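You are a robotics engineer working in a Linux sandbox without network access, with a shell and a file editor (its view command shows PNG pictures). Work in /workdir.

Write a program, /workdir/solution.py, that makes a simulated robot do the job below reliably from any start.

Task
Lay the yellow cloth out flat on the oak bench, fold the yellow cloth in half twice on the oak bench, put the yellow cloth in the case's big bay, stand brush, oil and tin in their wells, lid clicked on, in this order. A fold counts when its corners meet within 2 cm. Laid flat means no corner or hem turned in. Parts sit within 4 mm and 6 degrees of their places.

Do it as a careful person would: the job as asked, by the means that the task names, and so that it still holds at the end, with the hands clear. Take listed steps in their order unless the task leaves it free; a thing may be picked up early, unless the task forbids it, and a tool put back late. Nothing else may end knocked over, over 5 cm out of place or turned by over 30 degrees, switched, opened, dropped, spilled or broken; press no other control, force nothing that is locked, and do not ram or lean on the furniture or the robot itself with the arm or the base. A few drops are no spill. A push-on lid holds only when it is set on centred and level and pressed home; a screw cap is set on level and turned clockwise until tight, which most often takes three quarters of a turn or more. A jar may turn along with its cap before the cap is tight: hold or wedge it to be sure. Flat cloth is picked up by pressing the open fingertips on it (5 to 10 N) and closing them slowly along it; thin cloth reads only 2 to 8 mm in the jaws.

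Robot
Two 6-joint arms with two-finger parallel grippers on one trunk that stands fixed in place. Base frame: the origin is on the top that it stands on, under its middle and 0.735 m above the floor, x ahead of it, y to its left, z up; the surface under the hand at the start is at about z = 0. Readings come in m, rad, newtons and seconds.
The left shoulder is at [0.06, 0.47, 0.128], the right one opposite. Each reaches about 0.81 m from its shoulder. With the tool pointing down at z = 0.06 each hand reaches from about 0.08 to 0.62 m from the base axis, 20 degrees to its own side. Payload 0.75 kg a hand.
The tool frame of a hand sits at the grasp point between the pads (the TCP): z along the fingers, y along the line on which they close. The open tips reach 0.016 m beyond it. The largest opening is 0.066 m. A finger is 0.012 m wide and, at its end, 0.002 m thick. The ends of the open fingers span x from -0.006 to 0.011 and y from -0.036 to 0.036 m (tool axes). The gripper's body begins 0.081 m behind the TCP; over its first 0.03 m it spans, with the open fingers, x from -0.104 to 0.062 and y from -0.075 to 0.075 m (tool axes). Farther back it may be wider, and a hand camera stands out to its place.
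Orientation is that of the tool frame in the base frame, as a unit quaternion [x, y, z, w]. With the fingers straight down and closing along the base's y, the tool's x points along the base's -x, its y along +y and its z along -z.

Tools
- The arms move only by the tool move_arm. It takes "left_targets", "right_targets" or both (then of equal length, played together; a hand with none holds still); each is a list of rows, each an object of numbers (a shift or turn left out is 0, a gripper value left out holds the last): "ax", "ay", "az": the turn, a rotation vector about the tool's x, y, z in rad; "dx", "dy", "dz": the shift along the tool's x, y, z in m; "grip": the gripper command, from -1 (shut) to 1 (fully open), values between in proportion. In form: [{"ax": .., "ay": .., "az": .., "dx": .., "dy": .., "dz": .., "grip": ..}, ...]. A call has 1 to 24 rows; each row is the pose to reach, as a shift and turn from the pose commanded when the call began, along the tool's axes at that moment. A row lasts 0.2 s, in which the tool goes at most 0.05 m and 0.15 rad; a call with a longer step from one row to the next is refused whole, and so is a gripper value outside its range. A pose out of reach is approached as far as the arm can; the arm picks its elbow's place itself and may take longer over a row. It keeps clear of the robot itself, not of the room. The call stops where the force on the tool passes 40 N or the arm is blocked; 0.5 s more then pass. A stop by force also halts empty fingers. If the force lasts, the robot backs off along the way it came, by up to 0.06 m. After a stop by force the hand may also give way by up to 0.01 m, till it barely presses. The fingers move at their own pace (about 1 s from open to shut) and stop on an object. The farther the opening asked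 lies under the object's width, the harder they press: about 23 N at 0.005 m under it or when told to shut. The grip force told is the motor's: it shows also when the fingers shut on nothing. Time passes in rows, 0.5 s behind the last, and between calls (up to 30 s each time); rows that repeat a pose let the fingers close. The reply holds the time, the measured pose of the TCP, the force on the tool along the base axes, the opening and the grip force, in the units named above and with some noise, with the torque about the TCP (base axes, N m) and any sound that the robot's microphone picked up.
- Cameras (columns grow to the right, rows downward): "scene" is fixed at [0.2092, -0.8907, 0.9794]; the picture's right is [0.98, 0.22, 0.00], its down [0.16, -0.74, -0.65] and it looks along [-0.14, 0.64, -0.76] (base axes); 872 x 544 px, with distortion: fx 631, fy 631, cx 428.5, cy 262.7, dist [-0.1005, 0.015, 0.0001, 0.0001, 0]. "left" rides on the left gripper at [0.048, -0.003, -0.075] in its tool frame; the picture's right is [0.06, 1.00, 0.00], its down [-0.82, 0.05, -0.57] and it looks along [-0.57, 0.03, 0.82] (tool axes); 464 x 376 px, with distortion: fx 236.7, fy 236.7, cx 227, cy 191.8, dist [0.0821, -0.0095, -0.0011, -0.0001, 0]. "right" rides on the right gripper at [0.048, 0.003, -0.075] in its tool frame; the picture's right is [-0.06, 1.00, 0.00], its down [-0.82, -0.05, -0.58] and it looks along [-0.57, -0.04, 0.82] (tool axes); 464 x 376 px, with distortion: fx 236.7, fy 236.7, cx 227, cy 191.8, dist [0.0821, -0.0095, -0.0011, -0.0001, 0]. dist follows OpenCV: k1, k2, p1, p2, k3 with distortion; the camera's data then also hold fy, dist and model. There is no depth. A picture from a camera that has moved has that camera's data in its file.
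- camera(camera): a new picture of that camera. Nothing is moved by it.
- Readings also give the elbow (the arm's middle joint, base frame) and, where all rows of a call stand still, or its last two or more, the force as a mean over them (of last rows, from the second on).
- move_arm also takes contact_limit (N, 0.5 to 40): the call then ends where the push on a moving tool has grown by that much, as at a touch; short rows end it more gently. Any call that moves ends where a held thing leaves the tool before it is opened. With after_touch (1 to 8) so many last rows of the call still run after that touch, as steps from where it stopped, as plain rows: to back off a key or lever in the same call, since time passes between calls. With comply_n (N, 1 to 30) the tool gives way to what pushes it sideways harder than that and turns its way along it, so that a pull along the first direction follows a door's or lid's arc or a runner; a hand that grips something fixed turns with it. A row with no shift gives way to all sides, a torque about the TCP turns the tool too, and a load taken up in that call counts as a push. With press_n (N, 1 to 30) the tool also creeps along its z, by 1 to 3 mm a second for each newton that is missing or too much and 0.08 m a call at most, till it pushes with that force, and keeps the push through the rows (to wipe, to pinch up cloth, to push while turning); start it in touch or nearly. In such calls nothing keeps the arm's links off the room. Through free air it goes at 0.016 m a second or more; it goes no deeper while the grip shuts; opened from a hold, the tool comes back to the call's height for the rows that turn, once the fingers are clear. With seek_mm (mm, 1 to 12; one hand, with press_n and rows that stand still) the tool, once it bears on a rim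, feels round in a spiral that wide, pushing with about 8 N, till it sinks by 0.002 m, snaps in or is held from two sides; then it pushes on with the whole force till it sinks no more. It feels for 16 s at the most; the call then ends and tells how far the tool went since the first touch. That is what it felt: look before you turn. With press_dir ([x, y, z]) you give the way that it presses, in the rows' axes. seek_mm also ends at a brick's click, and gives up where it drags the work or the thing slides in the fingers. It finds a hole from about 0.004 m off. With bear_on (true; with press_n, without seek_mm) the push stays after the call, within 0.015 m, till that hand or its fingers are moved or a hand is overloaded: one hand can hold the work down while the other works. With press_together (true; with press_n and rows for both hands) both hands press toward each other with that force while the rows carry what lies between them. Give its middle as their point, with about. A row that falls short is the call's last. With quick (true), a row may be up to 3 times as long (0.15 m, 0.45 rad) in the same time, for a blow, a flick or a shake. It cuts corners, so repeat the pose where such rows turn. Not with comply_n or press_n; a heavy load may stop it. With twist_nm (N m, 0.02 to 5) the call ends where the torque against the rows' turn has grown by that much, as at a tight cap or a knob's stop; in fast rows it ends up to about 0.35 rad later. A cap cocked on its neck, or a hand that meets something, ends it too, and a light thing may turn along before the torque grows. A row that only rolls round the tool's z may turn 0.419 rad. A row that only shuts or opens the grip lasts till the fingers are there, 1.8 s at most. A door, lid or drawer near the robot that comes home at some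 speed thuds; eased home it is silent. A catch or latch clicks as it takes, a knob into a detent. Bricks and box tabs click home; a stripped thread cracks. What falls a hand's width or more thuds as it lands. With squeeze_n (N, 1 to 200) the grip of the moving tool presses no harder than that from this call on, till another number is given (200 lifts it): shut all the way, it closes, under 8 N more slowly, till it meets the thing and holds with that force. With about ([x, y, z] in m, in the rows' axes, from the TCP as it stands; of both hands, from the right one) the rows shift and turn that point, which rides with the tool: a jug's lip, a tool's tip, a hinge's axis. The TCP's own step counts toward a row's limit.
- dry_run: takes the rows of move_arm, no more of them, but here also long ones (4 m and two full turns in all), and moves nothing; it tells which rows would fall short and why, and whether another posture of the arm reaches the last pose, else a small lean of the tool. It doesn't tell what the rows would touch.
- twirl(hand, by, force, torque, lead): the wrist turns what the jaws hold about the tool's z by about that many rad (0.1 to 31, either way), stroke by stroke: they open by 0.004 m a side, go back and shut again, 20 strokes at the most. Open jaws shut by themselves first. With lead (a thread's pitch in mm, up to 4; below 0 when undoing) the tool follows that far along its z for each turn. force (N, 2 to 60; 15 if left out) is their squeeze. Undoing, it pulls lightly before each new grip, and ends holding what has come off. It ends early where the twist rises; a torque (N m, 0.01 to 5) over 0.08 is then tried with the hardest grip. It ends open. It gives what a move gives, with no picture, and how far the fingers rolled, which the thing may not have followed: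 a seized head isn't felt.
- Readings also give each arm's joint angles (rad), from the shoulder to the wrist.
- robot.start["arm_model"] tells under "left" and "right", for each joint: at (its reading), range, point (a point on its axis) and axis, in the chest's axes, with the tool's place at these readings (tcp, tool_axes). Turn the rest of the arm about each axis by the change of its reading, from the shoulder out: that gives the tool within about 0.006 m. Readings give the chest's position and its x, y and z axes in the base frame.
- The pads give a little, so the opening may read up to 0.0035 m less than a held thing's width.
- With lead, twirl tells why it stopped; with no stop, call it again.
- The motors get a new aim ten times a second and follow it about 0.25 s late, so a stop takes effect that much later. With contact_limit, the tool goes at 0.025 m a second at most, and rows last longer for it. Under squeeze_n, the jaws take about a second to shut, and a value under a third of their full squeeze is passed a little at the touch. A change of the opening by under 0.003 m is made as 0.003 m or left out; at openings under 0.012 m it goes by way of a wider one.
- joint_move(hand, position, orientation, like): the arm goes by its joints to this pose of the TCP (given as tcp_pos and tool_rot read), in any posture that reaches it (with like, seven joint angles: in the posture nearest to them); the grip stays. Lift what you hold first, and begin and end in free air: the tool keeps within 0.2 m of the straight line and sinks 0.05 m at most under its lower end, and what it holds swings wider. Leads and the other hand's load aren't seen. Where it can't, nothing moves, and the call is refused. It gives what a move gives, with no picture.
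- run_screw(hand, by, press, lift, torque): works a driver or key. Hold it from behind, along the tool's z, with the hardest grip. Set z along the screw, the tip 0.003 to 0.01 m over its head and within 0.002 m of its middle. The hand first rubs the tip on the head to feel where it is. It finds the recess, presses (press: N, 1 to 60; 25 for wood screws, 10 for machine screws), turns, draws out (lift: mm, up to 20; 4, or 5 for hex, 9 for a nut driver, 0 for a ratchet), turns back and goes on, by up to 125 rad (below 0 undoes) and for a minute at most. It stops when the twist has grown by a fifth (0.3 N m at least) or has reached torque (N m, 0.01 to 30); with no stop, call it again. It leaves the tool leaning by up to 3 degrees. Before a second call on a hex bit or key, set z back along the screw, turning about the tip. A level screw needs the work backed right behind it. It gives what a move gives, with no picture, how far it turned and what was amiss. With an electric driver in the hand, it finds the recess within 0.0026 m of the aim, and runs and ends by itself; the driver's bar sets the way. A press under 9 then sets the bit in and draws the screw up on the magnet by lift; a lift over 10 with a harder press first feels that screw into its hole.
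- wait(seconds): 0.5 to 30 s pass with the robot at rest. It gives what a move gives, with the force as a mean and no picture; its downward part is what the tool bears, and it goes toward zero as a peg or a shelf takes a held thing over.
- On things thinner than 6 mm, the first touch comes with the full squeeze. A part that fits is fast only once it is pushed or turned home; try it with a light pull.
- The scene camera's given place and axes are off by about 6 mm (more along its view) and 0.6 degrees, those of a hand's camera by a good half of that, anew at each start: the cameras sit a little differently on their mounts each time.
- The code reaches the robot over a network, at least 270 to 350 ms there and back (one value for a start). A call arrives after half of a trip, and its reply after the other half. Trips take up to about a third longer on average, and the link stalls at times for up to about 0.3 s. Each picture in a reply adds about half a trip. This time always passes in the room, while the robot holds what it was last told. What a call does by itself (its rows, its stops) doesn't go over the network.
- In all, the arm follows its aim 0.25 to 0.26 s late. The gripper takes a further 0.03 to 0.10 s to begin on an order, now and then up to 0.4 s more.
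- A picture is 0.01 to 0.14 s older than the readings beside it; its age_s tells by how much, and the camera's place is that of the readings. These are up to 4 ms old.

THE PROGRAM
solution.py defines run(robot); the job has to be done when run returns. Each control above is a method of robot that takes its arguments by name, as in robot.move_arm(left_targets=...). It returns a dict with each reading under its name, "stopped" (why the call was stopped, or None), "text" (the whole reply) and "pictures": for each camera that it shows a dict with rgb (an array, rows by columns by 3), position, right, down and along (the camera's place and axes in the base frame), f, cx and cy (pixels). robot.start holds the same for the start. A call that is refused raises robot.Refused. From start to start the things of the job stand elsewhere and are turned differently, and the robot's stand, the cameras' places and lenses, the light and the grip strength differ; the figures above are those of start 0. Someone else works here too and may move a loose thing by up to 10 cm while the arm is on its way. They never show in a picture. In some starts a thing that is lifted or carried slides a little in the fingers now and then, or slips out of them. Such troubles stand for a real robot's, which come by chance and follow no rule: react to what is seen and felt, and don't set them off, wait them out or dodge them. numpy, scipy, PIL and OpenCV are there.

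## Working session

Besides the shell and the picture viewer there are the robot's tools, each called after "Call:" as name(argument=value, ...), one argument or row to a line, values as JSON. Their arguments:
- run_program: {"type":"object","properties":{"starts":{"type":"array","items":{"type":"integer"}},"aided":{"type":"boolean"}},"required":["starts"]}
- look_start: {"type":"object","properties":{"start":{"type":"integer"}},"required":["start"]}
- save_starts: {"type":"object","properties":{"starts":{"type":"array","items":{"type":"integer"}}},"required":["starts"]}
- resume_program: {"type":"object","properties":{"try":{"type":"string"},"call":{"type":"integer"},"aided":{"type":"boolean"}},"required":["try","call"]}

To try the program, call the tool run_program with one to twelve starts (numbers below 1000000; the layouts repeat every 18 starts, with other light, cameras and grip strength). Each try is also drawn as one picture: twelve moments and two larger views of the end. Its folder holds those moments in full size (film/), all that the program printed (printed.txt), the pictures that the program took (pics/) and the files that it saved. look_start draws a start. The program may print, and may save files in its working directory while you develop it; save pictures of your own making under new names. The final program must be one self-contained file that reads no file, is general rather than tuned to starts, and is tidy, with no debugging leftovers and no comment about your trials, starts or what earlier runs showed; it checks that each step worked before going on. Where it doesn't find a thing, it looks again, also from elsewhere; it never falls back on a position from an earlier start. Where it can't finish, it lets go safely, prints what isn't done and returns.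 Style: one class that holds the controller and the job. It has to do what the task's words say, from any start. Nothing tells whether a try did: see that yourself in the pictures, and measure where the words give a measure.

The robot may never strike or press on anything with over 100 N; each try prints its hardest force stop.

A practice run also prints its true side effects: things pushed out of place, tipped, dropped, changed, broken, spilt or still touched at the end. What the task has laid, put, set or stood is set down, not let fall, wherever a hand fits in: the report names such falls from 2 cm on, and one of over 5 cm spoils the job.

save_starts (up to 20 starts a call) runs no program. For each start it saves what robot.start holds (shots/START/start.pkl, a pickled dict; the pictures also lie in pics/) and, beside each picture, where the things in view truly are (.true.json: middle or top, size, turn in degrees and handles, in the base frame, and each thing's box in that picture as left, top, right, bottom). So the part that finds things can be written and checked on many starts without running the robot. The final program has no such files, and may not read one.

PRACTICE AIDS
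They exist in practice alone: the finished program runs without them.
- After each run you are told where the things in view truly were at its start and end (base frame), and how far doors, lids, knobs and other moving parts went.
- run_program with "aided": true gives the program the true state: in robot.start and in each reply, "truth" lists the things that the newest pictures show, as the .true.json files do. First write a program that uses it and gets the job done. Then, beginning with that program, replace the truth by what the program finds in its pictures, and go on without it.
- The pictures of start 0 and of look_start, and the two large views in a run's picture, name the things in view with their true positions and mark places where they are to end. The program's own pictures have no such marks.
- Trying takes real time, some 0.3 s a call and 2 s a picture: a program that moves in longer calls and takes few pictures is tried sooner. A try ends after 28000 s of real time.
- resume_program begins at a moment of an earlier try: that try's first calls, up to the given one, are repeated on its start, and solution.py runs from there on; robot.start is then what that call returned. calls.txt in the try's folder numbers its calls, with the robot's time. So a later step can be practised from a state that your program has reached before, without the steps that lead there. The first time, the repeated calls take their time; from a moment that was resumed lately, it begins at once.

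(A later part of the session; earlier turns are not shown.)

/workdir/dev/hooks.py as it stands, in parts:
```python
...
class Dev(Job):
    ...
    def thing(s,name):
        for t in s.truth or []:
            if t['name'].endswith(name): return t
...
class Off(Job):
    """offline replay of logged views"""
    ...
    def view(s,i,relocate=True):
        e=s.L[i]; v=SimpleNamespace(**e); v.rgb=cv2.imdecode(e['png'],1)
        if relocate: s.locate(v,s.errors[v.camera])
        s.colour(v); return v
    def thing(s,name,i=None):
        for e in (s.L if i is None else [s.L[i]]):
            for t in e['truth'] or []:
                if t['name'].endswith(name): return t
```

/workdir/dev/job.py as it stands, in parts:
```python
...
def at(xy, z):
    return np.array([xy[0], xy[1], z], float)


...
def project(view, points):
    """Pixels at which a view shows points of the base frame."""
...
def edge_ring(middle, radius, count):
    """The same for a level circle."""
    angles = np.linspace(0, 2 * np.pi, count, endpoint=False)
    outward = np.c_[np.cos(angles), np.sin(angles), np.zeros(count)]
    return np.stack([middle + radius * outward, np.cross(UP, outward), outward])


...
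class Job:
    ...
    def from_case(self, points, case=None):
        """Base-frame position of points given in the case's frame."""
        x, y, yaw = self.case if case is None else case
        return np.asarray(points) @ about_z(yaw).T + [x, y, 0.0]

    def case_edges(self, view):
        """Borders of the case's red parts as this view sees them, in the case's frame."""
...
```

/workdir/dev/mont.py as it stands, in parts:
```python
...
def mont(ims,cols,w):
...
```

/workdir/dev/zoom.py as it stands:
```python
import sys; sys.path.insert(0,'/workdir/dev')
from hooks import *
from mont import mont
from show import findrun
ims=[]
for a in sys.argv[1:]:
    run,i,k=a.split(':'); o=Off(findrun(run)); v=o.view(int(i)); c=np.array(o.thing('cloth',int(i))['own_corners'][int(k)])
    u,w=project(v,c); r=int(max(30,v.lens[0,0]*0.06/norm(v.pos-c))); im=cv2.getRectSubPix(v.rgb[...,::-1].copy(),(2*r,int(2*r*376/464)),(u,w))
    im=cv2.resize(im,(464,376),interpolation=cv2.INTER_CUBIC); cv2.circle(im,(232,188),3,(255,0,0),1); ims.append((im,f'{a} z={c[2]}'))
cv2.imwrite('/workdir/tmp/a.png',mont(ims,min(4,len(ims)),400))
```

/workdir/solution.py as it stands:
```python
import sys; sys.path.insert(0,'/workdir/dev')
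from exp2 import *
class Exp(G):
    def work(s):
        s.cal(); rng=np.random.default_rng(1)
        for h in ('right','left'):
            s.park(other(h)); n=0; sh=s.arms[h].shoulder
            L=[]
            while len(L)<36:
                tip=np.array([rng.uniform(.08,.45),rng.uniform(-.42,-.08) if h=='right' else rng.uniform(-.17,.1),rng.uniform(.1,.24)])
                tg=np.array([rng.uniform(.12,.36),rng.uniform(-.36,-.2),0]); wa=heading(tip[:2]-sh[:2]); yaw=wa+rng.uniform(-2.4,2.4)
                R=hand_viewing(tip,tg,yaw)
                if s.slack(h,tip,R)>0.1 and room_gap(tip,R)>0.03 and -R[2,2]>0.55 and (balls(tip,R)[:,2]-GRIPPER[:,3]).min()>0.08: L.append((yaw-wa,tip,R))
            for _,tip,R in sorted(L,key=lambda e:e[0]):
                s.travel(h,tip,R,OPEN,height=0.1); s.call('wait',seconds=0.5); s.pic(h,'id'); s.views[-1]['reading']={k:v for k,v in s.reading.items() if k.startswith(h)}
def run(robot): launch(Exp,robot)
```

```bash
cd /workdir; cat dev/exp.py | head -40; cat runs/014_start2/solution.py; ls runs | tail -20; grep -v "stops so far" runs/029_start14/log.txt | cut -c1-220 | head -40; python3 -c "
import json;d=json.load(open('shots/2/pics/000_scene.true.json'));print(json.dumps(d)[:3500])"
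```

```text
from hooks import *
class Base(Dev):
    def C(s,tag=''):
        t=s.thing('cloth'); s.say('CLOTH',tag,(np.array(t['own_corners'])*1000).round().astype(int).tolist(),t['lies_open'],t['top_z']); return np.array(t['own_corners'])[:,:2]
    def T(s): return np.array(s.thing('cloth')['own_corners'])
    def pdir(s,h):
        out=unit(s.pose(h)[0][:2]-s.arms[h].shoulder[:2]); return (s.arms[h].command[1].T@unit(at(-0.3*out,-1))).tolist()
    def pinch(s,h,xy,R,opening=0.055,press=8):
        s.travel(h,at(xy,0.025),R,opening,height=0.05)
        r=s.go(h,(at(xy,0.008),R),step=0.006)
        s.set_jaws([h],[opening]*5+list(np.linspace(opening,0,int(opening/0.007)+1))[1:]+[0],press_n=press,press_dir=s.pdir(h)); s.st(h,'closed')
        s.go(h,(at(xy,0.016),R),(at(xy,0.016),R))
        return s.opening(h)>0.0005
import sys; sys.path.insert(0,'/workdir/dev')
from exp import *
class Exp(Dev):
    C=Base.C; T=Base.T
    def pinch(s,h,*a,**k):
        r=Dev.pinch(s,h,*a,**k); s.say('pinch',h,a[0],a[1][:,2],r,s.opening(h),'corner dist',(norm(s.T()-s.pose(h)[0])*1e3).round()); return r
    def work(s):
        s.cal(); spot=None; s.maps=[]
        for it in range(4):
            i0=len(s.views); cl=s.survey_cloth(spot); b=s.fit_box(cl); s.C(); 
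            s.say('area',cl.area,b and (b.sides,b.bulge,b.blunt))
            flat=b and b.sides.min()>.285 and b.bulge<.012 and b.blunt.max()<.012
            plan=None if flat or it==3 else s.choose_spread(cl,s.released)
            s.maps.append(dict(views=range(i0,len(s.views)),tips=plan and plan.tips,truth=s.T()))
            s.ck('survey')
            if not plan: break
            s.say('plan',plan.spots,plan.first,plan.last,plan.side,plan.cost)
            s.say('spread',s.spread(plan)); spot=CLOTH_SPOT
def run(robot): launch(Exp,robot)
014_start4
014_start7
015_start2
016_start4
017_start14
018_start2
019_start4
020_start14
021_start2
022_start4
023_start14
024_start2
025_start2
026_start2
027_start14
028_start2
029_start14
030_start14
030_start2
030_start7
[89 t=194 rt=0] CLOTH  [[171, 160, 1], [194, -142, 2], [503, -116, 12], [470, 179, 7]] 0.96 0.012
[93 t=203 rt=18] pinch left [0.4631 0.1704] yaw -0.67 tilt 0.0 True 0.0016 corner dist [274. 386. 276.  12.]
[99 t=215 rt=55] pinch right [ 0.4944 -0.1091] yaw 0.9 tilt 0.0 True 0.0016 corner dist [399. 277.  17. 251.]
[101 t=221 rt=75] CLOTH hang [[389, 242, 68], [378, -57, 48], [415, -78, 354], [420, 197, 351]] 0.17 0.359
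[104 t=228 rt=97]   pic 0 left corners_ahead ([[0.294, 0.245, 0.001], [0.302, -0.059, 0.001], [0.133, -0.076, 0.137], [0.136, 0.196, 0.131]], 0.6)
[105 t=228 rt=99]   pic 1 right corners_ahead ([[0.294, 0.245, 0.001], [0.302, -0.059, 0.001], [0.133, -0.076, 0.137], [0.136, 0.196, 0.131]], 0.6)
[105 t=228 rt=100] CLOTH half [[294, 245, 1], [302, -59, 1], [133, -76, 137], [136, 196, 131]] 0.6 0.138
[105 t=228 rt=100] corners [0.31   0.2425 0.3176 0.1314]
[107 t=235 rt=123] CLOTH down [[335, 283, 1], [242, -7, 1], [305, 50, 28], [292, 323, 22]] 0.45 0.034
[109 t=238 rt=135] CLOTH fold1 [[335, 284, 1], [240, -5, 1], [330, 44, 17], [305, 338, 9]] 0.48 0.035
[109 t=238 rt=135] GAPS fold1 [(0, 3, 62), (1, 2, 103)]
[110 t=238 rt=138]   pic 2 scene survey_cloth ([[0.335, 0.284, 0.001], [0.24, -0.005, 0.001], [0.33, 0.044, 0.017], [0.305, 0.338, 0.009]], 0.48)
[113 t=247 rt=147]   pic 3 left look_down ([[0.335, 0.284, 0.001], [0.24, -0.005, 0.001], [0.33, 0.044, 0.017], [0.305, 0.338, 0.009]], 0.48)
[115 t=249 rt=151]   pic 4 left look_down ([[0.335, 0.284, 0.001], [0.24, -0.005, 0.001], [0.33, 0.044, 0.017], [0.305, 0.338, 0.009]], 0.48)
[117 t=252 rt=156]   pic 5 left look_down ([[0.335, 0.284, 0.001], [0.24, -0.005, 0.001], [0.33, 0.044, 0.017], [0.305, 0.338, 0.009]], 0.48)
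[117 t=252 rt=157] area 0.04600053170246041 (array([0.1522, 0.3158, 0.161 , 0.3576]), np.float64(0.03885778518155215), array([0.001 , 0.0512, 0.0049, 0.0386]))
[117 t=252 rt=157] CHECKPOINT fold1 117
[121 t=265 rt=187] pinch left [0.258  0.0169] yaw -2.55 tilt 0.0 True 0.0019 corner dist [262.  24.  71. 304.]
[124 t=272 rt=216]    ! ['right hand out of reach, approached as far as the arm can: row 3 (row 3: the arm would meet the other arm; short by 0.01 m and 0.017 rad)']
[124 t=272 rt=216] pinch right [0.1748 0.0335] yaw -0.98 tilt 0.45 False 0.0416 corner dist [420. 216. 200. 473.]
[126 t=276 rt=228]    ! ['left hand out of reach, approached as far as the arm can: row 3 (row 3: the arm would meet the other arm; short by 0.006 m and 0.0 rad)']
[126 t=276 rt=228] CLOTH fold2 [[336, 282, 1], [251, -12, 1], [329, 38, 13], [304, 336, 9]] 0.49 0.035
[126 t=276 rt=228] GAPS fold2 [(0, 3, 63), (1, 2, 93)]
[127 t=276 rt=231]   pic 6 scene survey_cloth ([[0.336, 0.282, 0.001], [0.251, -0.012, 0.001], [0.329, 0.038, 0.013], [0.304, 0.336, 0.009]], 0.49)
[128 t=278 rt=232]    ! ['right hand out of reach, approached as far as the arm can: row 1 (row 1: the arm would meet the other arm; short by 0.025 m and 0.035 rad)']
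[129 t=279 rt=234]    ! ['left hand out of reach, approached as far as the arm can: row 1 (row 1: the arm would meet the other arm; short by 0.031 m and 0.07 rad)']
[130 t=279 rt=237]   pic 7 left look_down ([[0.336, 0.282, 0.001], [0.251, -0.012, 0.001], [0.329, 0.038, 0.013], [0.304, 0.336, 0.009]], 0.49)
[133 t=288 rt=247]   pic 8 left look_down ([[0.336, 0.282, 0.001], [0.251, -0.012, 0.001], [0.329, 0.038, 0.013], [0.304, 0.336, 0.009]], 0.49)
[135 t=291 rt=252]   pic 9 left look_down ([[0.336, 0.282, 0.001], [0.251, -0.012, 0.001], [0.329, 0.038, 0.013], [0.304, 0.336, 0.009]], 0.49)
[137 t=294 rt=257]   pic 10 left look_down ([[0.336, 0.282, 0.001], [0.251, -0.012, 0.001], [0.329, 0.038, 0.013], [0.304, 0.336, 0.009]], 0.49)
[137 t=294 rt=258] area 0.04549814862406012 (array([0.145 , 0.3161, 0.1573, 0.3414]), np.float64(0.04189427619508379), array([0.0028, 0.0405, 0.0028, 0.0331]))
[137 t=294 rt=258] CHECKPOINT fold2 137
[143 t=313 rt=287] pinch right [0.3158 0.142 ] yaw 1.24 tilt 0.45 True 0.003 corner dist [137. 162.  94. 186.]
[146 t=321 rt=320] CLOTH hang [[192, -59, 1], [261, -173, 3], [159, -344, 165], [296, -203, 79]] 0.32 0.224
[146 t=321 rt=320] GAPS hang [(0, 1, 133), (1, 3, 88)]
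[147 t=321 rt=323]   pic 11 scene - ([[0.192, -0.059, 0.001], [0.261, -0.173, 0.003], [0.159, -0.344, 0.165], [0.296, -0.203, 0.079]], 0.32)
[150 t=330 rt=357] CLOTH bay [[191, -62, 1], [259, -173, 3], [273, -329, 6], [305, -218, 31]] 0.33 0.063
[150 t=330 rt=357] GAPS bay [(0, 1, 130), (1, 3, 70), (2, 3, 118)]
[152 t=333 rt=361]   pic 12 right look_down ([[0.191, -0.062, 0.001], [0.259, -0.173, 0.003], [0.273, -0.329, 0.006], [0.305, -0.218, 0.031]], 0.33)
[152 t=333 rt=361] END
{"time_s": 0.0, "things": [{"name": "yellow cloth", "centre": [0.191, 0.071, 0.016], "corners": [[0.138, -0.026, 0.007], [0.289, 0.048, 0.001], [0.268, 0.199, 0.002], [0.111, 0.117, 0.011]], "top_z": 0.063, "own_corners": [[0.175, 0.096, 0.001], [0.123, 0.018, 0.001], [0.254, -0.007, 0.001], [0.268, 0.199, 0.002]], "lies_open": 0.3, "box": [310, 259, 431, 313]}, {"name": "case's big bay", "top": [0.287, -0.29, 0.005], "size": [0.22, 0.214], "yaw": -90.0}, {"name": "small wax tin", "centre": [0.169, 0.306, 0.013], "size": [0.052, 0.052, 0.025], "yaw": -39.0, "tilt": 0, "foot_top_z": [0.0, 0.025], "box": [253, 304, 282, 330]}, {"name": "small oil bottle", "centre": [0.013, 0.286, 0.04], "size": [0.03, 0.03, 0.08], "yaw": 151.0, "tilt": 0, "foot_top_z": [0.0, 0.08], "box": [283, 334, 304, 377]}, {"name": "round polish brush", "centre": [0.383, 0.238, 0.032], "size": [0.042, 0.042, 0.064], "yaw": 80.0, "tilt": 0, "foot_top_z": [0.0, 0.064], "box": [270, 232, 290, 263]}, {"name": "small wax tin lid", "centre": [0.306, 0.433, 0.006], "size": [0.057, 0.056, 0.012], "yaw": -13.0, "tilt": 0, "foot_top_z": [0.0, 0.012], "box": [181, 284, 209, 303]}, {"name": "small carton of corners", "centre": [0.59, -0.481, 0.025], "size": [0.062, 0.046, 0.05], "yaw": -86.0, "tilt": 0, "foot_top_z": [0.0, 0.05], "box":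 [507, 146, 535, 173]}, {"name": "small carton of zip pulls", "centre": [0.59, -0.403, 0.029], "size": [0.062, 0.046, 0.058], "yaw": -90.0, "tilt": 0, "foot_top_z": [0.0, 0.058], "box": [488, 148, 510, 177]}, {"name": "small carton of sliders", "centre": [0.59, -0.325, 0.033], "size": [0.062, 0.046, 0.066], "yaw": -93.0, "tilt": 0, "foot_top_z": [0.0, 0.066], "box": [456, 150, 472, 181]}, {"name": "small carton of clasps", "centre": [0.59, 0.409, 0.029], "size": [0.062, 0.046, 0.058], "yaw": -93.0, "tilt": 0, "foot_top_z": [0.0, 0.058], "box": [176, 201, 207, 234]}, {"name": "small carton of toggles", "centre": [0.59, 0.331, 0.025], "size": [0.062, 0.046, 0.05], "yaw": -85.0, "tilt": 0, "foot_top_z": [0.0, 0.05], "box": [208, 197, 241, 229]}, {"name": "small carton of strap ends", "centre": [0.59, 0.487, 0.033], "size": [0.062, 0.046, 0.066], "yaw": -91.0, "tilt": 0, "foot_top_z": [0.0, 0.066], "box": [144, 204, 175, 240]}, {"name": "care case", "centre": [0.24, -0.29, 0.016], "size": [0.232, 0.32, 0.032], "yaw": -90.0, "tilt": 0, "foot_top_z": [0.0, 0.032], "box": [447, 192, 601, 291]}, {"name": "small carton of key rings", "centre": [0.59, 0.565, 0.025], "size": [0.062, 0.046, 0.05], "yaw": -86.0, "tilt": 0, "foot_top_z": [0.0, 0.05], "box": [108, 220, 124, 249]}]}
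```

View /workdir/start0/pics/000_scene.png

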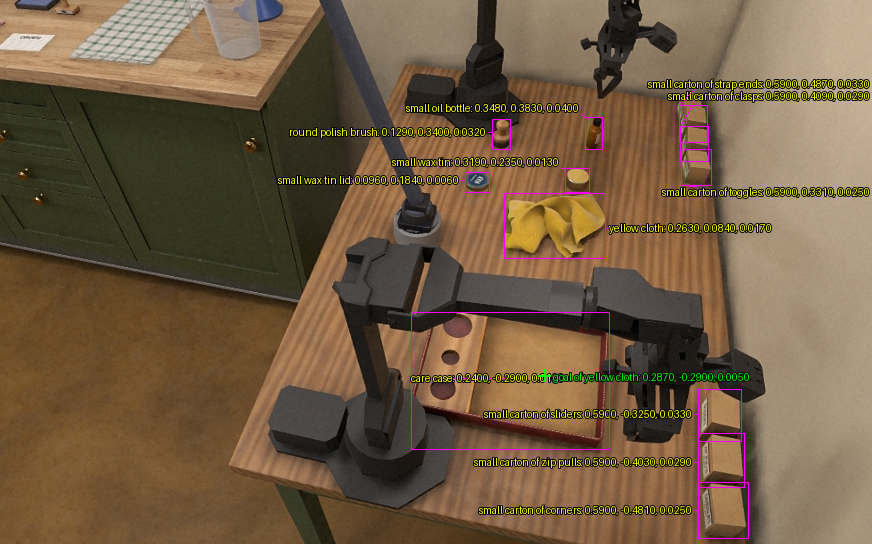

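```bash
cd /workdir; python3 dev/show.py 029_start14,028_start2 "[0,1]" 2 600; python3 - <<'E'
import sys; sys.path.insert(0,'/workdir/dev')
from hooks import *
for r in ('029_start14','028_start2'):
    o=Off(r)
    for i in (0,1):
        v=o.view(i); print(r,v.camera,'ang',v.angles,'pos',v.pos,'along',v.rot[:,2]); 
        print(np.array(o.thing('cloth',i)['own_corners']).tolist())
E
```

```text
029_start14 left ang [-1.509  -0.0305  1.9637  0.3222  1.1963 -0.3187] pos [0.1023 0.2398 0.206 ] along [ 0.3948 -0.5611 -0.7276]
[[0.294, 0.245, 0.001], [0.302, -0.059, 0.001], [0.133, -0.076, 0.137], [0.136, 0.196, 0.131]]
029_start14 right ang [ 1.5342  0.3729  1.5017 -0.3041  1.2502  0.2308] pos [ 0.1006 -0.1183  0.2065] along [ 0.3979  0.5518 -0.7329]
[[0.294, 0.245, 0.001], [0.302, -0.059, 0.001], [0.133, -0.076, 0.137], [0.136, 0.196, 0.131]]
028_start2 left ang [-1.5218 -0.0027  1.9627  0.3458  1.1659 -0.2803] pos [0.1006 0.2419 0.2049] along [ 0.3902 -0.5462 -0.7412]
[[0.347, -0.089, 0.002], [0.136, -0.066, 0.121], [0.135, 0.2, 0.135], [0.304, 0.199, 0.001]]
028_start2 right ang [ 1.4978  0.381   1.4944 -0.2327  1.3019  0.3124] pos [ 0.1016 -0.1204  0.1981] along [ 0.3917  0.5489 -0.7385]
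[[0.347, -0.089, 0.002], [0.136, -0.066, 0.121], [0.135, 0.2, 0.135], [0.304, 0.199, 0.001]]
```

View /workdir/tmp/a.png

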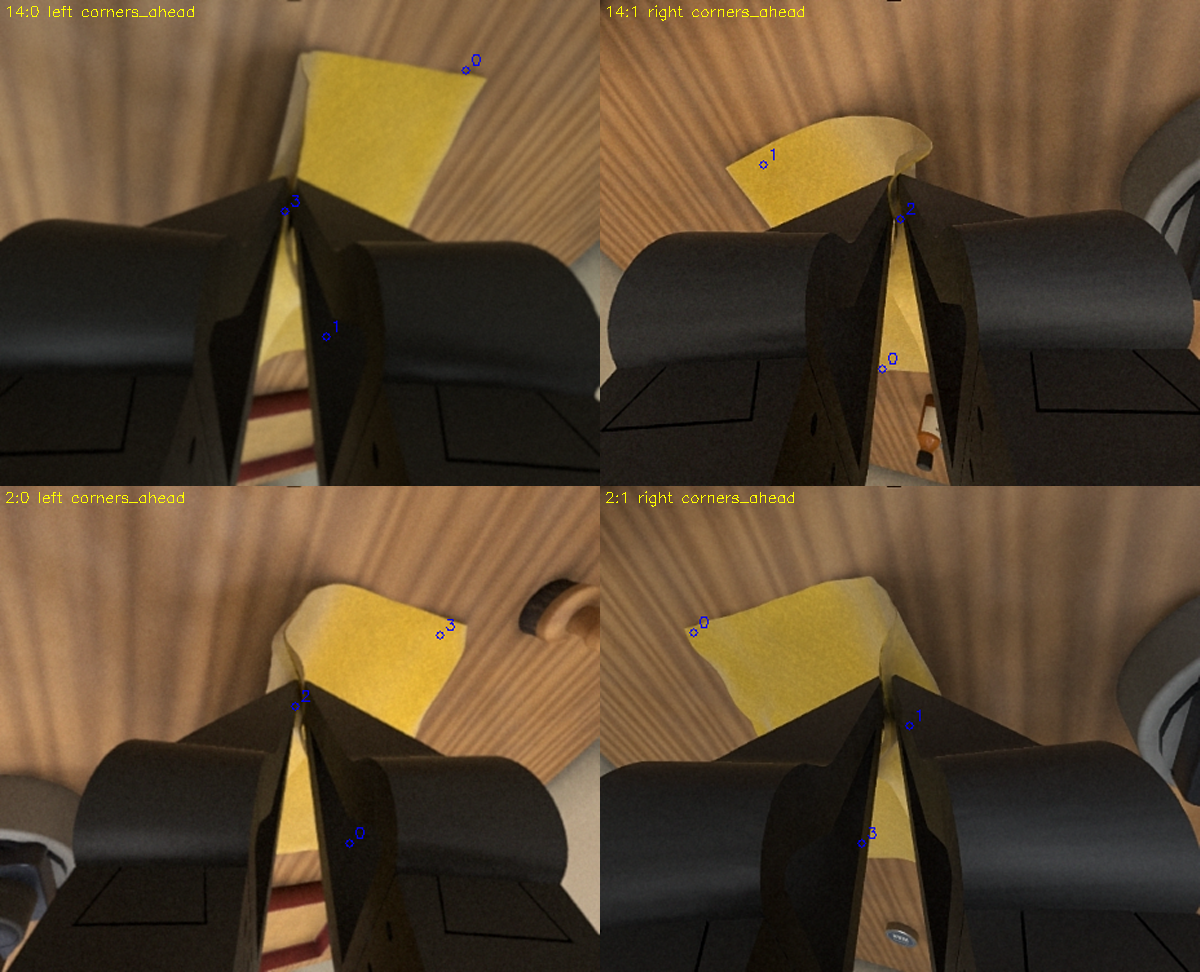

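```bash
cd /workdir; cat > dev/t14.py <<'E'
import sys; sys.path.insert(0,'/workdir/dev')
from hooks import *
from mont import mont
import json
ims=[]
for r,st in (('029_start14',14),('028_start2',2)):
    o=Off(r)
    T0={t['name']:t for t in json.load(open(f'/workdir/shots/{st}/pics/000_scene.true.json'))['things']}
    for i in (0,1):
        v=o.view(i); im=cv2.resize(v.rgb[...,::-1].copy(),None,fx=2,fy=2,interpolation=cv2.INTER_CUBIC)
        T=dict(T0); T.update({t['name']:t for t in v.truth})
        print(r,i,[t['name'] for t in v.truth])
        def draw(P,c):
            for p,(u,w) in zip(P,project(v,P)):
                if (p-v.pos)@v.rot[:,2]>0.02 and abs(u)<2000 and abs(w)<2000: cv2.circle(im,(int(2*u+1),int(2*w+1)),1,c,-1)
        for n,t in T.items():
            if any(k in n for k in('tin','oil','brush')):
                for z in t['foot_top_z']: draw(edge_ring(at(t['centre'],z),t['size'][0]/2,30)[0],(0,255,0))
        draw(o.from_case(o.case_edges(v)[0]),(255,255,0))
        draw(edge_ring(np.zeros(3),0.045,60)[0],(0,0,255))
        draw(np.array(T['yellow cloth']['own_corners']),(255,0,0))
        ims.append((im,f'{r}:{i}'))
cv2.imwrite('/workdir/tmp/a.png',mont(ims,2,800))
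E
python3 dev/t14.py
```

```text
029_start14 0 ['yellow cloth', 'oak bench', "case's big bay", 'small wax tin', 'small oil bottle', 'round polish brush', 'small wax tin lid', 'care case']
029_start14 1 ['yellow cloth', 'oak bench', "case's big bay", 'small oil bottle', 'round polish brush', 'care case']
028_start2 0 ['yellow cloth', 'oak bench', "case's big bay", 'small wax tin', 'small oil bottle', 'round polish brush', 'small wax tin lid', 'care case']
028_start2 1 ['yellow cloth', 'oak bench', "case's big bay", 'small wax tin', 'small oil bottle', 'round polish brush', 'small wax tin lid', 'care case']
```

View /workdir/tmp/a.png

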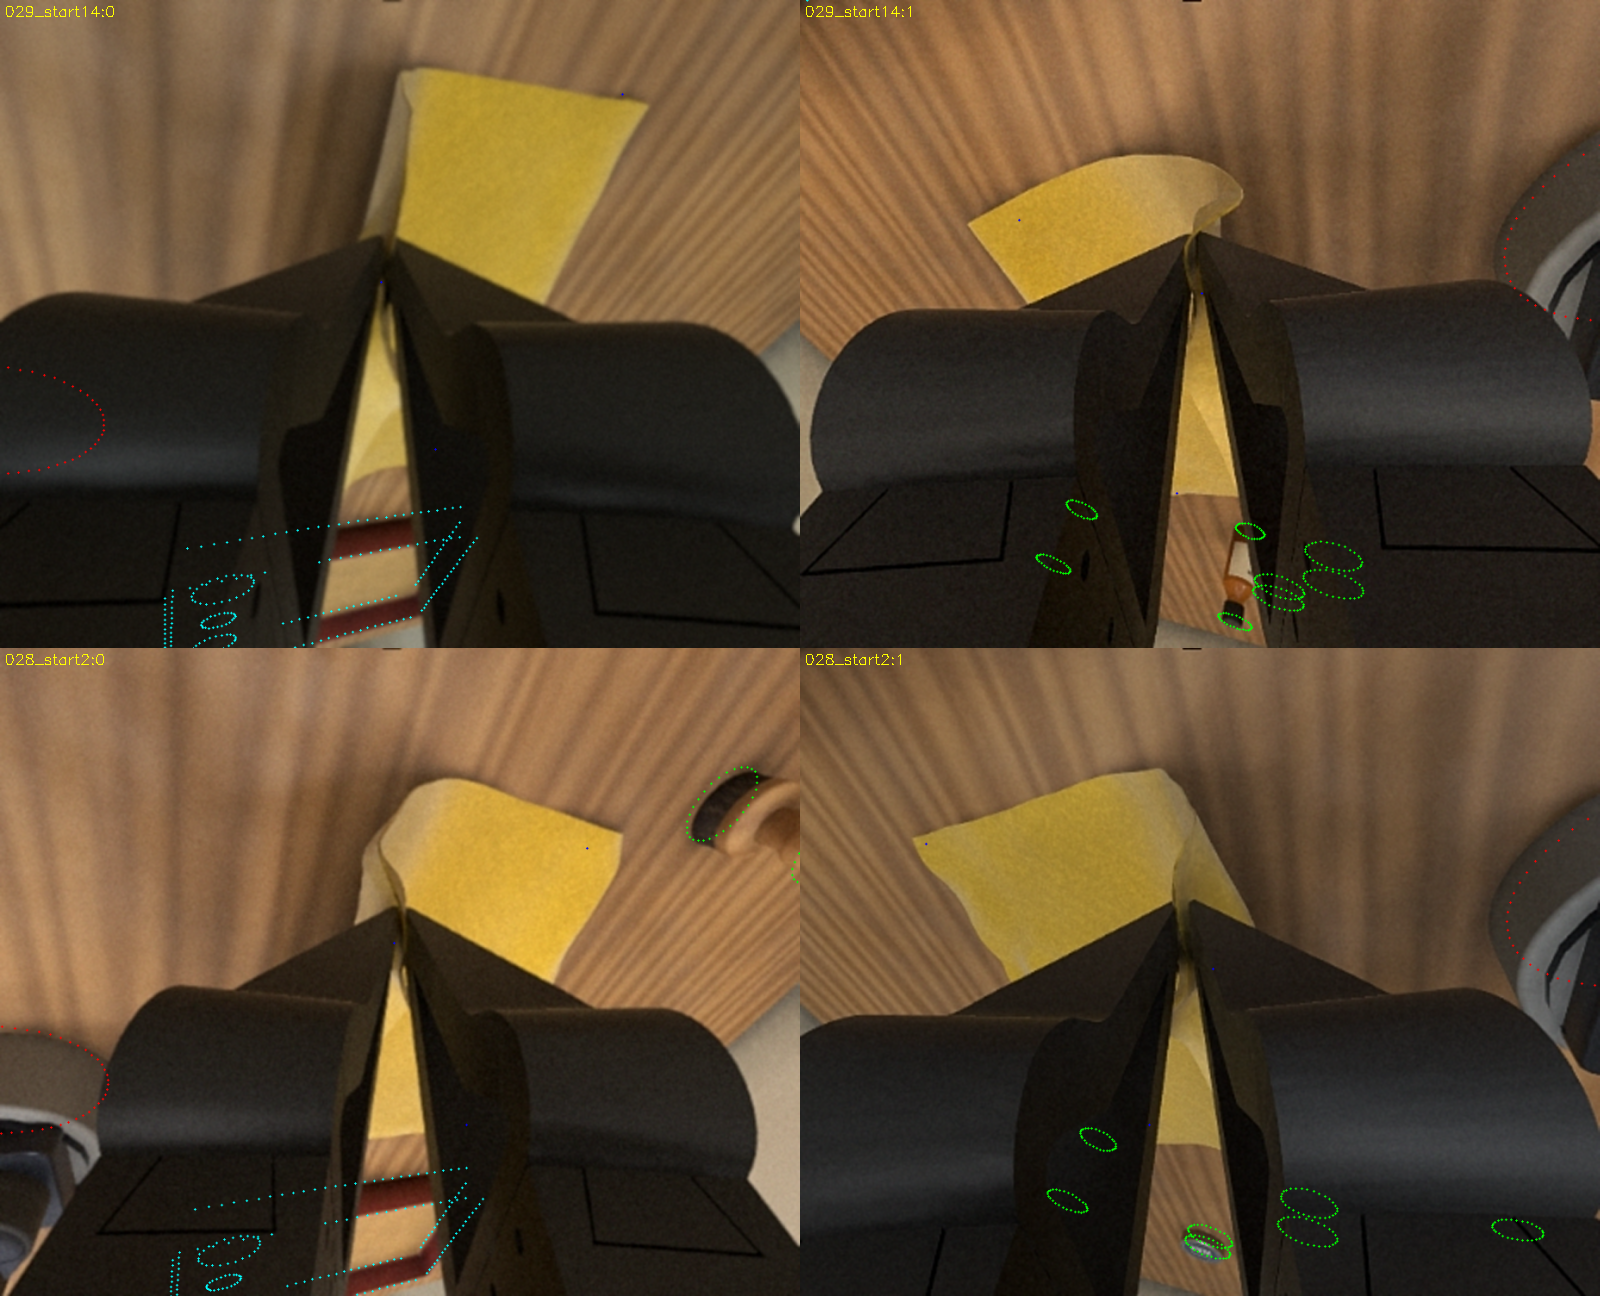

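```bash
cd /workdir; ls runs/029_start14 runs/029_start14/film runs/029_start14/pics | head -70; cat runs/029_start14/calls.txt | sed -n 99,108p | cut -c1-200; python3 dev/zoom.py 029_start14:3:0 029_start14:3:1 029_start14:4:0 029_start14:5:1 029_start14:3:2 029_start14:3:3 029_start14:0:0 029_start14:1:1
```

```text
runs/029_start14:
calls.txt
ck_117.pkl
ck_137.pkl
film
film.png
log.pkl
log.txt
pics
printed.txt
solution.py

runs/029_start14/film:
00_193s.png
01_204s.png
02_215s.png
03_227s.png
04_239s.png
05_252s.png
06_268s.png
07_276s.png
08_291s.png
09_308s.png
10_322s.png
11_334s.png

runs/029_start14/pics:
117_right.json
117_right.png
135_left.json
135_left.png
136_right.json
136_right.png
141_scene.json
141_scene.png
144_left.json
144_left.png
146_left.json
146_left.png
149_left.json
149_left.png
160_scene.json
160_scene.png
163_left.json
163_left.png
166_left.json
166_left.png
168_left.json
168_left.png
171_left.json
171_left.png
182_scene.json
182_scene.png
187_right.json
187_right.png
99 215.4 s move_arm
100 219.2 s move_arm
101 221.1 s wait
102 226.1 s move_arm
103 227.5 s wait
104 227.8 s camera
105 228.3 s camera
106 233.0 s move_arm
107 234.6 s move_arm
108 236.3 s move_arm
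```

View /workdir/tmp/a.png

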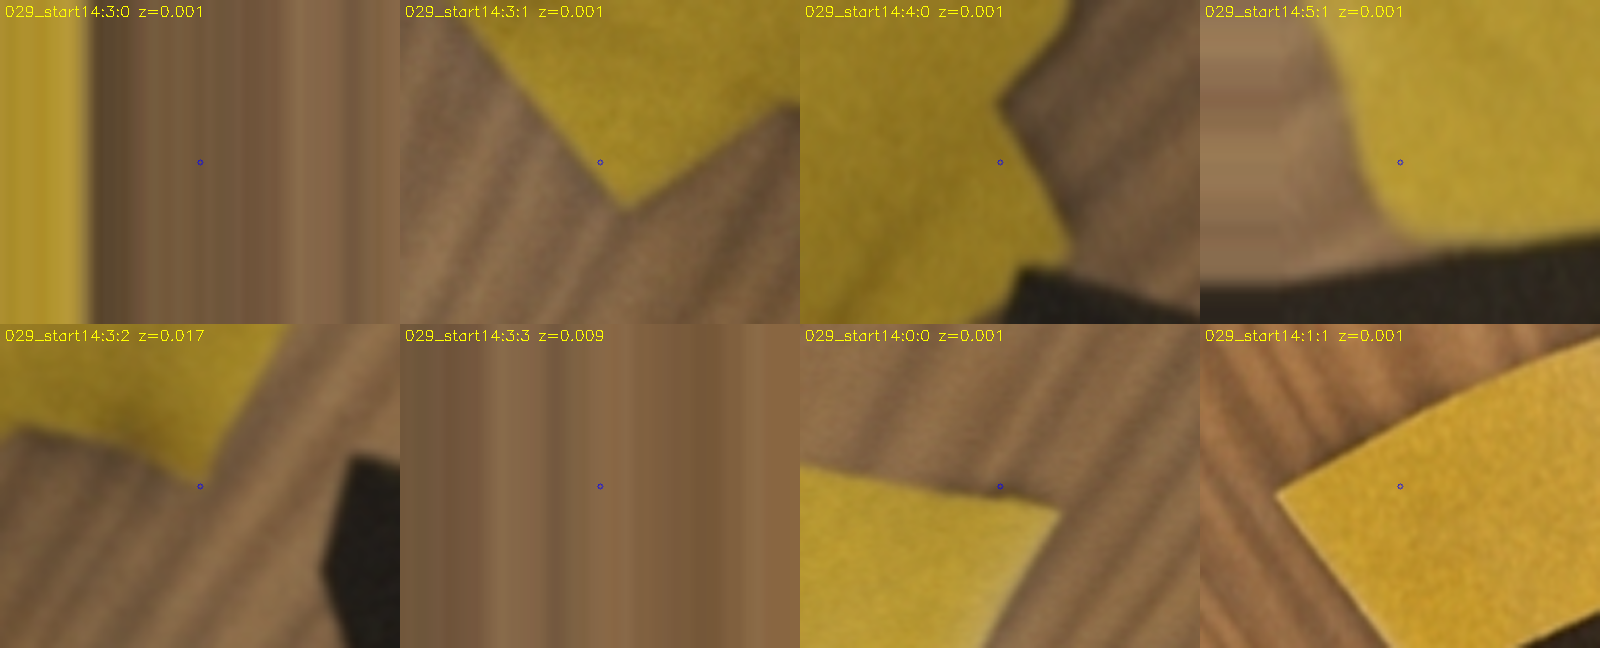

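```bash
cd /workdir
for r in $(ls runs | awk -F_ '$1>=9 && $1<=27'); do echo "== $r"; grep -h "GAPS\|CLOTH" runs/$r/log.txt 2>/dev/null | grep -i "gaps\|fold\|laid\|rel" | cut -c1-190 | tail -3; done | head -120
```

```text
== 009_start2
== 009_start3
== 009_start4
== 009_start7
== 010_start2
== 010_start3
== 010_start7
== 011_start7
== 012_start7
== 013_start7
== 014_start13
== 014_start14
== 014_start2
== 014_start3
== 014_start4
== 014_start7
== 015_start2
[123 t=290 rt=125] CLOTH released [[155, -127, 1], [214, -115, 10], [195, 149, 31], [187, 165, 9]] 0.46 0.031
== 016_start4
[129 t=316 rt=146] CLOTH released [[401, -115, 1], [360, -97, 7], [389, 181, 11], [392, 184, 16]] 0.48 0.03
== 017_start14
[107 t=231 rt=116] CLOTH released [[160, 157, 1], [202, -141, 1], [198, -124, 1], [170, 137, 7]] 0.46 0.017
== 018_start2
[122 t=291 rt=127] CLOTH released [[187, -138, 1], [185, -124, 9], [165, 156, 21], [173, 168, 10]] 0.49 0.026
== 019_start4
[127 t=313 rt=120] CLOTH released [[404, -107, 2], [368, -88, 4], [391, 169, 35], [419, 184, 9]] 0.43 0.035
== 020_start14
[107 t=236 rt=137] CLOTH released [[309, 231, 1], [363, -76, 1], [353, -66, 10], [309, 222, 7]] 0.46 0.039
== 021_start2
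[123 t=294 rt=130] CLOTH released [[326, -134, 2], [315, -122, 7], [346, 161, 24], [352, 167, 8]] 0.44 0.037
== 022_start4
== 023_start14
== 024_start2
== 025_start2
== 026_start2
== 027_start14
```

```bash
cd /workdir; for r in 011_start7 012_start7 013_start7 009_start7 010_start7; do echo "== $r"; grep -h "CLOTH" runs/$r/log.txt | cut -c1-150 | tail -7; done; cat runs/013_start7/solution.py | cut -c1-260 | head -50
```

```text
== 011_start7
[79 t=176 rt=161] CLOTH free [[0.397, 0.18, 0.001], [0.358, -0.096, 0.001], [0.378, -0.109, 0.007], [0.363, 0.197, 0.001]] 0.48 0.021 {}
[83 t=183 rt=170] CLOTH  [[0.397, 0.18, 0.001], [0.358, -0.096, 0.001], [0.378, -0.109, 0.007], [0.363, 0.197, 0.001]] 0.48 0.021 {}
[89 t=198 rt=191] CLOTH  [[0.397, 0.18, 0.001], [0.358, -0.096, 0.001], [0.378, -0.109, 0.007], [0.363, 0.197, 0.001]] 0.48 0.021 {}
[91 t=201 rt=201] CLOTH  [[0.396, 0.18, 0.001], [0.358, -0.096, 0.001], [0.378, -0.109, 0.007], [0.362, 0.197, 0.001]] 0.48 0.021 {}
[94 t=208 rt=212] CLOTH  [[0.396, 0.18, 0.001], [0.358, -0.096, 0.001], [0.379, -0.109, 0.007], [0.362, 0.197, 0.001]] 0.48 0.021 {}
[96 t=212 rt=225] CLOTH free [[0.395, 0.173, 0.001], [0.361, -0.105, 0.001], [0.382, -0.117, 0.007], [0.362, 0.189, 0.001]] 0.48 0.02 {}
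[100 t=220 rt=237] CLOTH  [[0.395, 0.173, 0.001], [0.361, -0.105, 0.001], [0.382, -0.117, 0.007], [0.362, 0.189, 0.001]] 0.48 0.02 {}
== 012_start7
[83 t=183 rt=0] CLOTH  [[397, 180, 1], [358, -96, 1], [378, -109, 7], [363, 197, 1]] 0.48 0.021
[88 t=192 rt=20] CLOTH  [[414, 174, 1], [357, -96, 1], [377, -110, 7], [384, 196, 1]] 0.48 0.022
[94 t=205 rt=60] CLOTH  [[414, 154, 1], [379, -65, 1], [404, -61, 8], [383, 176, 1]] 0.4 0.045
[96 t=208 rt=78] CLOTH  [[388, 8, 58], [379, 22, 54], [345, -6, 68], [367, 46, 48]] 0.11 0.201
[99 t=215 rt=111] CLOTH  [[417, 3, 2], [394, -1, 8], [343, 0, 15], [377, -10, 5]] 0.21 0.055
[101 t=220 rt=124] CLOTH free [[417, 2, 2], [394, -1, 7], [343, -1, 15], [377, -10, 4]] 0.23 0.051
[104 t=224 rt=131] CLOTH  [[417, 2, 2], [394, -1, 7], [343, -1, 15], [377, -10, 4]] 0.23 0.051
== 013_start7
== 009_start7
== 010_start7
import sys; sys.path.insert(0,'/workdir/dev')
from exp import *
class Exp(Base):
    def work(s):
        s.park('left'); h='right'; k=2
        for w,e,tilt in ((.04,-.01,.03),(.05,-.01,.03),(.036,-.012,.03),(.045,.005,0),(.04,-.01,0),(.055,-.025,.03)):
            C=s.T()[:,:2]; d=unit(unit(C[k-1]-C[k])+unit(C[(k+1)%4]-C[k])); P=C[k]+d*(e+w/2)
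            R=hand_down(heading(d)-np.pi/2,tilt*d)
            ok=s.pinch(h,P,R,w); s.go(h,(at(P,.04),R)); s.say('TEST',w,e,tilt,ok,s.opening(h),'corner-tip',((s.T()[k]-s.pose(h)[0])*1e3).round(), 'd',d); s.pic(h,f'{w} {e}')
            Q=C[k]+d*(e+w)
            s.go(h,(at(Q-0.004*d,.012),R),step=.015); s.set_jaws([h],[.03,.03]); s.go(h,(at(Q,.05),R),step=.02); s.pic(h,'released')
            C2=s.T(); s.say('   after',((C2[k]-at(C[k],0))*1e3).round(),'sides',norm(C2[k]-C2[k-1]),norm(C2[k]-C2[(k+1)%4]))
def run(robot): launch(Exp,robot,'/workdir/runs/010_start7/ck_57.pkl')
```

```bash
cd /workdir; for r in 014_start2 014_start14 014_start4 014_start13; do echo "== $r"; grep -h "stretch\|span\|CLOTH" runs/$r/log.txt | sed 's/^\[[^]]*\] //' | awk '/stretch/{gsub(/[][]/,""); printf "(%d %d %.1f) ", $2*1000, ($2-$3)*1000, $4; next} {print substr($0,1,130)}'; done
```

```text
== 014_start2
CLOTH  [[175, 96, 1], [123, 18, 1], [254, -7, 1], [268, 199, 2]] 0.3 0.063
(176 0 -9.7) (191 4 13.5) (206 14 6.8) (221 25 25.4) span 0.19104168691042397
CLOTH  [[193, -39, 1], [403, -132, 2], [403, 121, 12], [103, 119, 7]] 0.78 0.029
(257 1 11.1) (272 2 10.1) (287 4 12.0) (302 14 17.7) (317 24 23.4) span 0.28762045611013604
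CLOTH  [[165, -125, 1], [468, -120, 7], [475, 174, 17], [174, 172, 9]] 0.97 0.017
(300 4 11.4) (315 11 17.1) (330 20 21.7) (345 30 27.4) span 0.31018223383206917
CLOTH  [[176, -134, 1], [477, -119, 7], [484, 185, 5], [178, 166, 9]] 0.97 0.009
== 014_start14
CLOTH  [[222, 43, 1], [184, -24, 1], [310, -57, 1], [319, 133, 2]] 0.3 0.051
(188 -2 -9.5) (203 0 -10.2) (218 0 -6.7) (233 2 0.6) (248 2 12.4) (263 2 12.1) (278 0 12.1) (293 4 13.0) (308 12 16.9) (323 22 22.4) span 0.2953025822972903
CLOTH  [[171, 160, 1], [194, -142, 2], [503, -116, 12], [470, 179, 7]] 0.96 0.012
(304 4 12.2) (319 12 15.9) (334 15 17.6) (349 21 22.0) (364 27 20.9) span 0.3319034794509462
CLOTH  [[335, -49, 1], [113, -133, 1], [366, -73, 10], [231, -62, 10]] 0.24 0.063
(244 2 13.7) (259 10 18.7) (274 15 21.1) (289 26 22.5) span 0.2573350569302605
CLOTH  [[327, -142, 3], [114, -101, 14], [101, 180, 5], [404, 140, 4]] 0.84 0.032
== 014_start4
CLOTH  [[178, 100, 1], [143, -11, 1], [245, 9, 1], [289, 169, 1]] 0.26 0.066
(249 1 11.2) (264 2 11.4) (279 0 10.4) (294 0 10.8) (309 0 9.6) (324 0 10.2) (339 2 9.1) (354 3 9.9) (369 6 10.8) (384 9 13.1) (399 13 15.7) (414 21 17.9) span 0.3881468909510914
CLOTH  [[334, 27, 1], [127, -116, 1], [252, 2, 1], [91, 216, 13]] 0.52 0.034
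(301 14 24.6) (316 23 25.4) (331 34 34.9) (346 57 3.6) span 0.2832564655553938
CLOTH  [[508, -115, 1], [231, -122, 1], [221, 169, 3], [452, 169, 5]] 0.8 0.024
(292 2 1.1) (307 10 13.6) (322 19 20.8) (337 29 26.4) span 0.3029227509801858
CLOTH  [[402, -117, 1], [110, -117, 1], [107, 184, 10], [404, 182, 16]] 0.96 0.016
== 014_start13
CLOTH  [[206, 69, 1], [161, -26, 1], [299, -38, 1], [265, 174, 2]] 0.3 0.061
(228 3 -1.7) (243 3 12.6) (258 2 11.8) (273 2 11.0) (288 3 11.8) (303 6 13.9) (318 10 15.1) (333 15 17.2) (348 23 22.4) span 0.32059160562246203
CLOTH  [[245, -62, 1], [206, -168, 42], [330, 26, 7], [102, 176, 1]] 0.53 0.042
CLOTH  [[246, -62, 1], [208, -169, 41], [343, 29, 19], [105, 179, 1]] 0.58 0.041
(285 -5 -0.1) (300 2 5.0) (315 10 9.6) (330 21 16.6) span 0.3033117827318918
CLOTH  [[177, 165, 1], [188, -144, 1], [497, -125, 1], [476, 179, 7]] 0.97 0.011
```

```bash
cd /workdir; cat dev/maps.py; python3 dev/maps.py 014_start2,014_start14,014_start4,014_start13,014_start3,014_start7 8 200
```

```text
import sys; sys.path.insert(0,'/workdir/dev')
from hooks import *
from mont import mont
from show import findrun
def top(o,views,xr=(0.0,0.58),yr=(-0.22,0.30),z=0.003):
    P=grid(xr,yr,0.001,z); best=np.zeros(P.shape[:2]); im=np.zeros(P.shape[:2]+(3,),np.uint8)
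    for v in views:
        px=project(v,P); r=v.pos-P; w=(in_picture(v,px)&(sample(v.robot,px)<.5))*(r[...,2]/norm(r))**8/r[...,2]**3
        c=cv2.remap(v.rgb[...,::-1].copy(),px[...,0].astype(np.float32),px[...,1].astype(np.float32),cv2.INTER_LINEAR)
        im[w>best]=c[w>best]; best=np.maximum(best,w)
    return np.ascontiguousarray(im[::-1,::-1]),lambda p:(int(round((yr[1]-p[1])*1000-1)),int(round((xr[1]-p[0])*1000-1)))
if __name__=='__main__':
    ims=[]
    for run in sys.argv[1].split(','):
        run=findrun(run); o=Off(run)
        for j,m in enumerate(o.maps):
            if len(sys.argv)>4 and j not in [q%len(o.maps) for q in eval(sys.argv[4])]: continue
            V=[o.view(i) for i in m['views']]; cl=o.map_cloth(V); im,f=top(o,V)
            cv2.polylines(im,[np.array([f(p) for p in cl.outline])],True,(255,255,255),1)
            for t in o.cloth_tips(cl): cv2.putText(im,f'{t.score:.1f}',f(t.point-0.02*along(t.inward)+[0,.015]),0,.6,(0,255,0),2)
            for k,c in enumerate(m['truth']): cv2.circle(im,f(c),5,(255,0,0),2)
            for t in m['tips'] or []: cv2.arrowedLine(im,f(t.point),f(t.point+0.03*along(t.inward)),(0,0,255),2)
            ims.append((im,f"{run.split('start')[1]}:{j} n={len(V)} {m.get('tag','')}"))
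    cv2.imwrite('/workdir/tmp/a.png',mont(ims,int(sys.argv[2]),int(sys.argv[3])))
```

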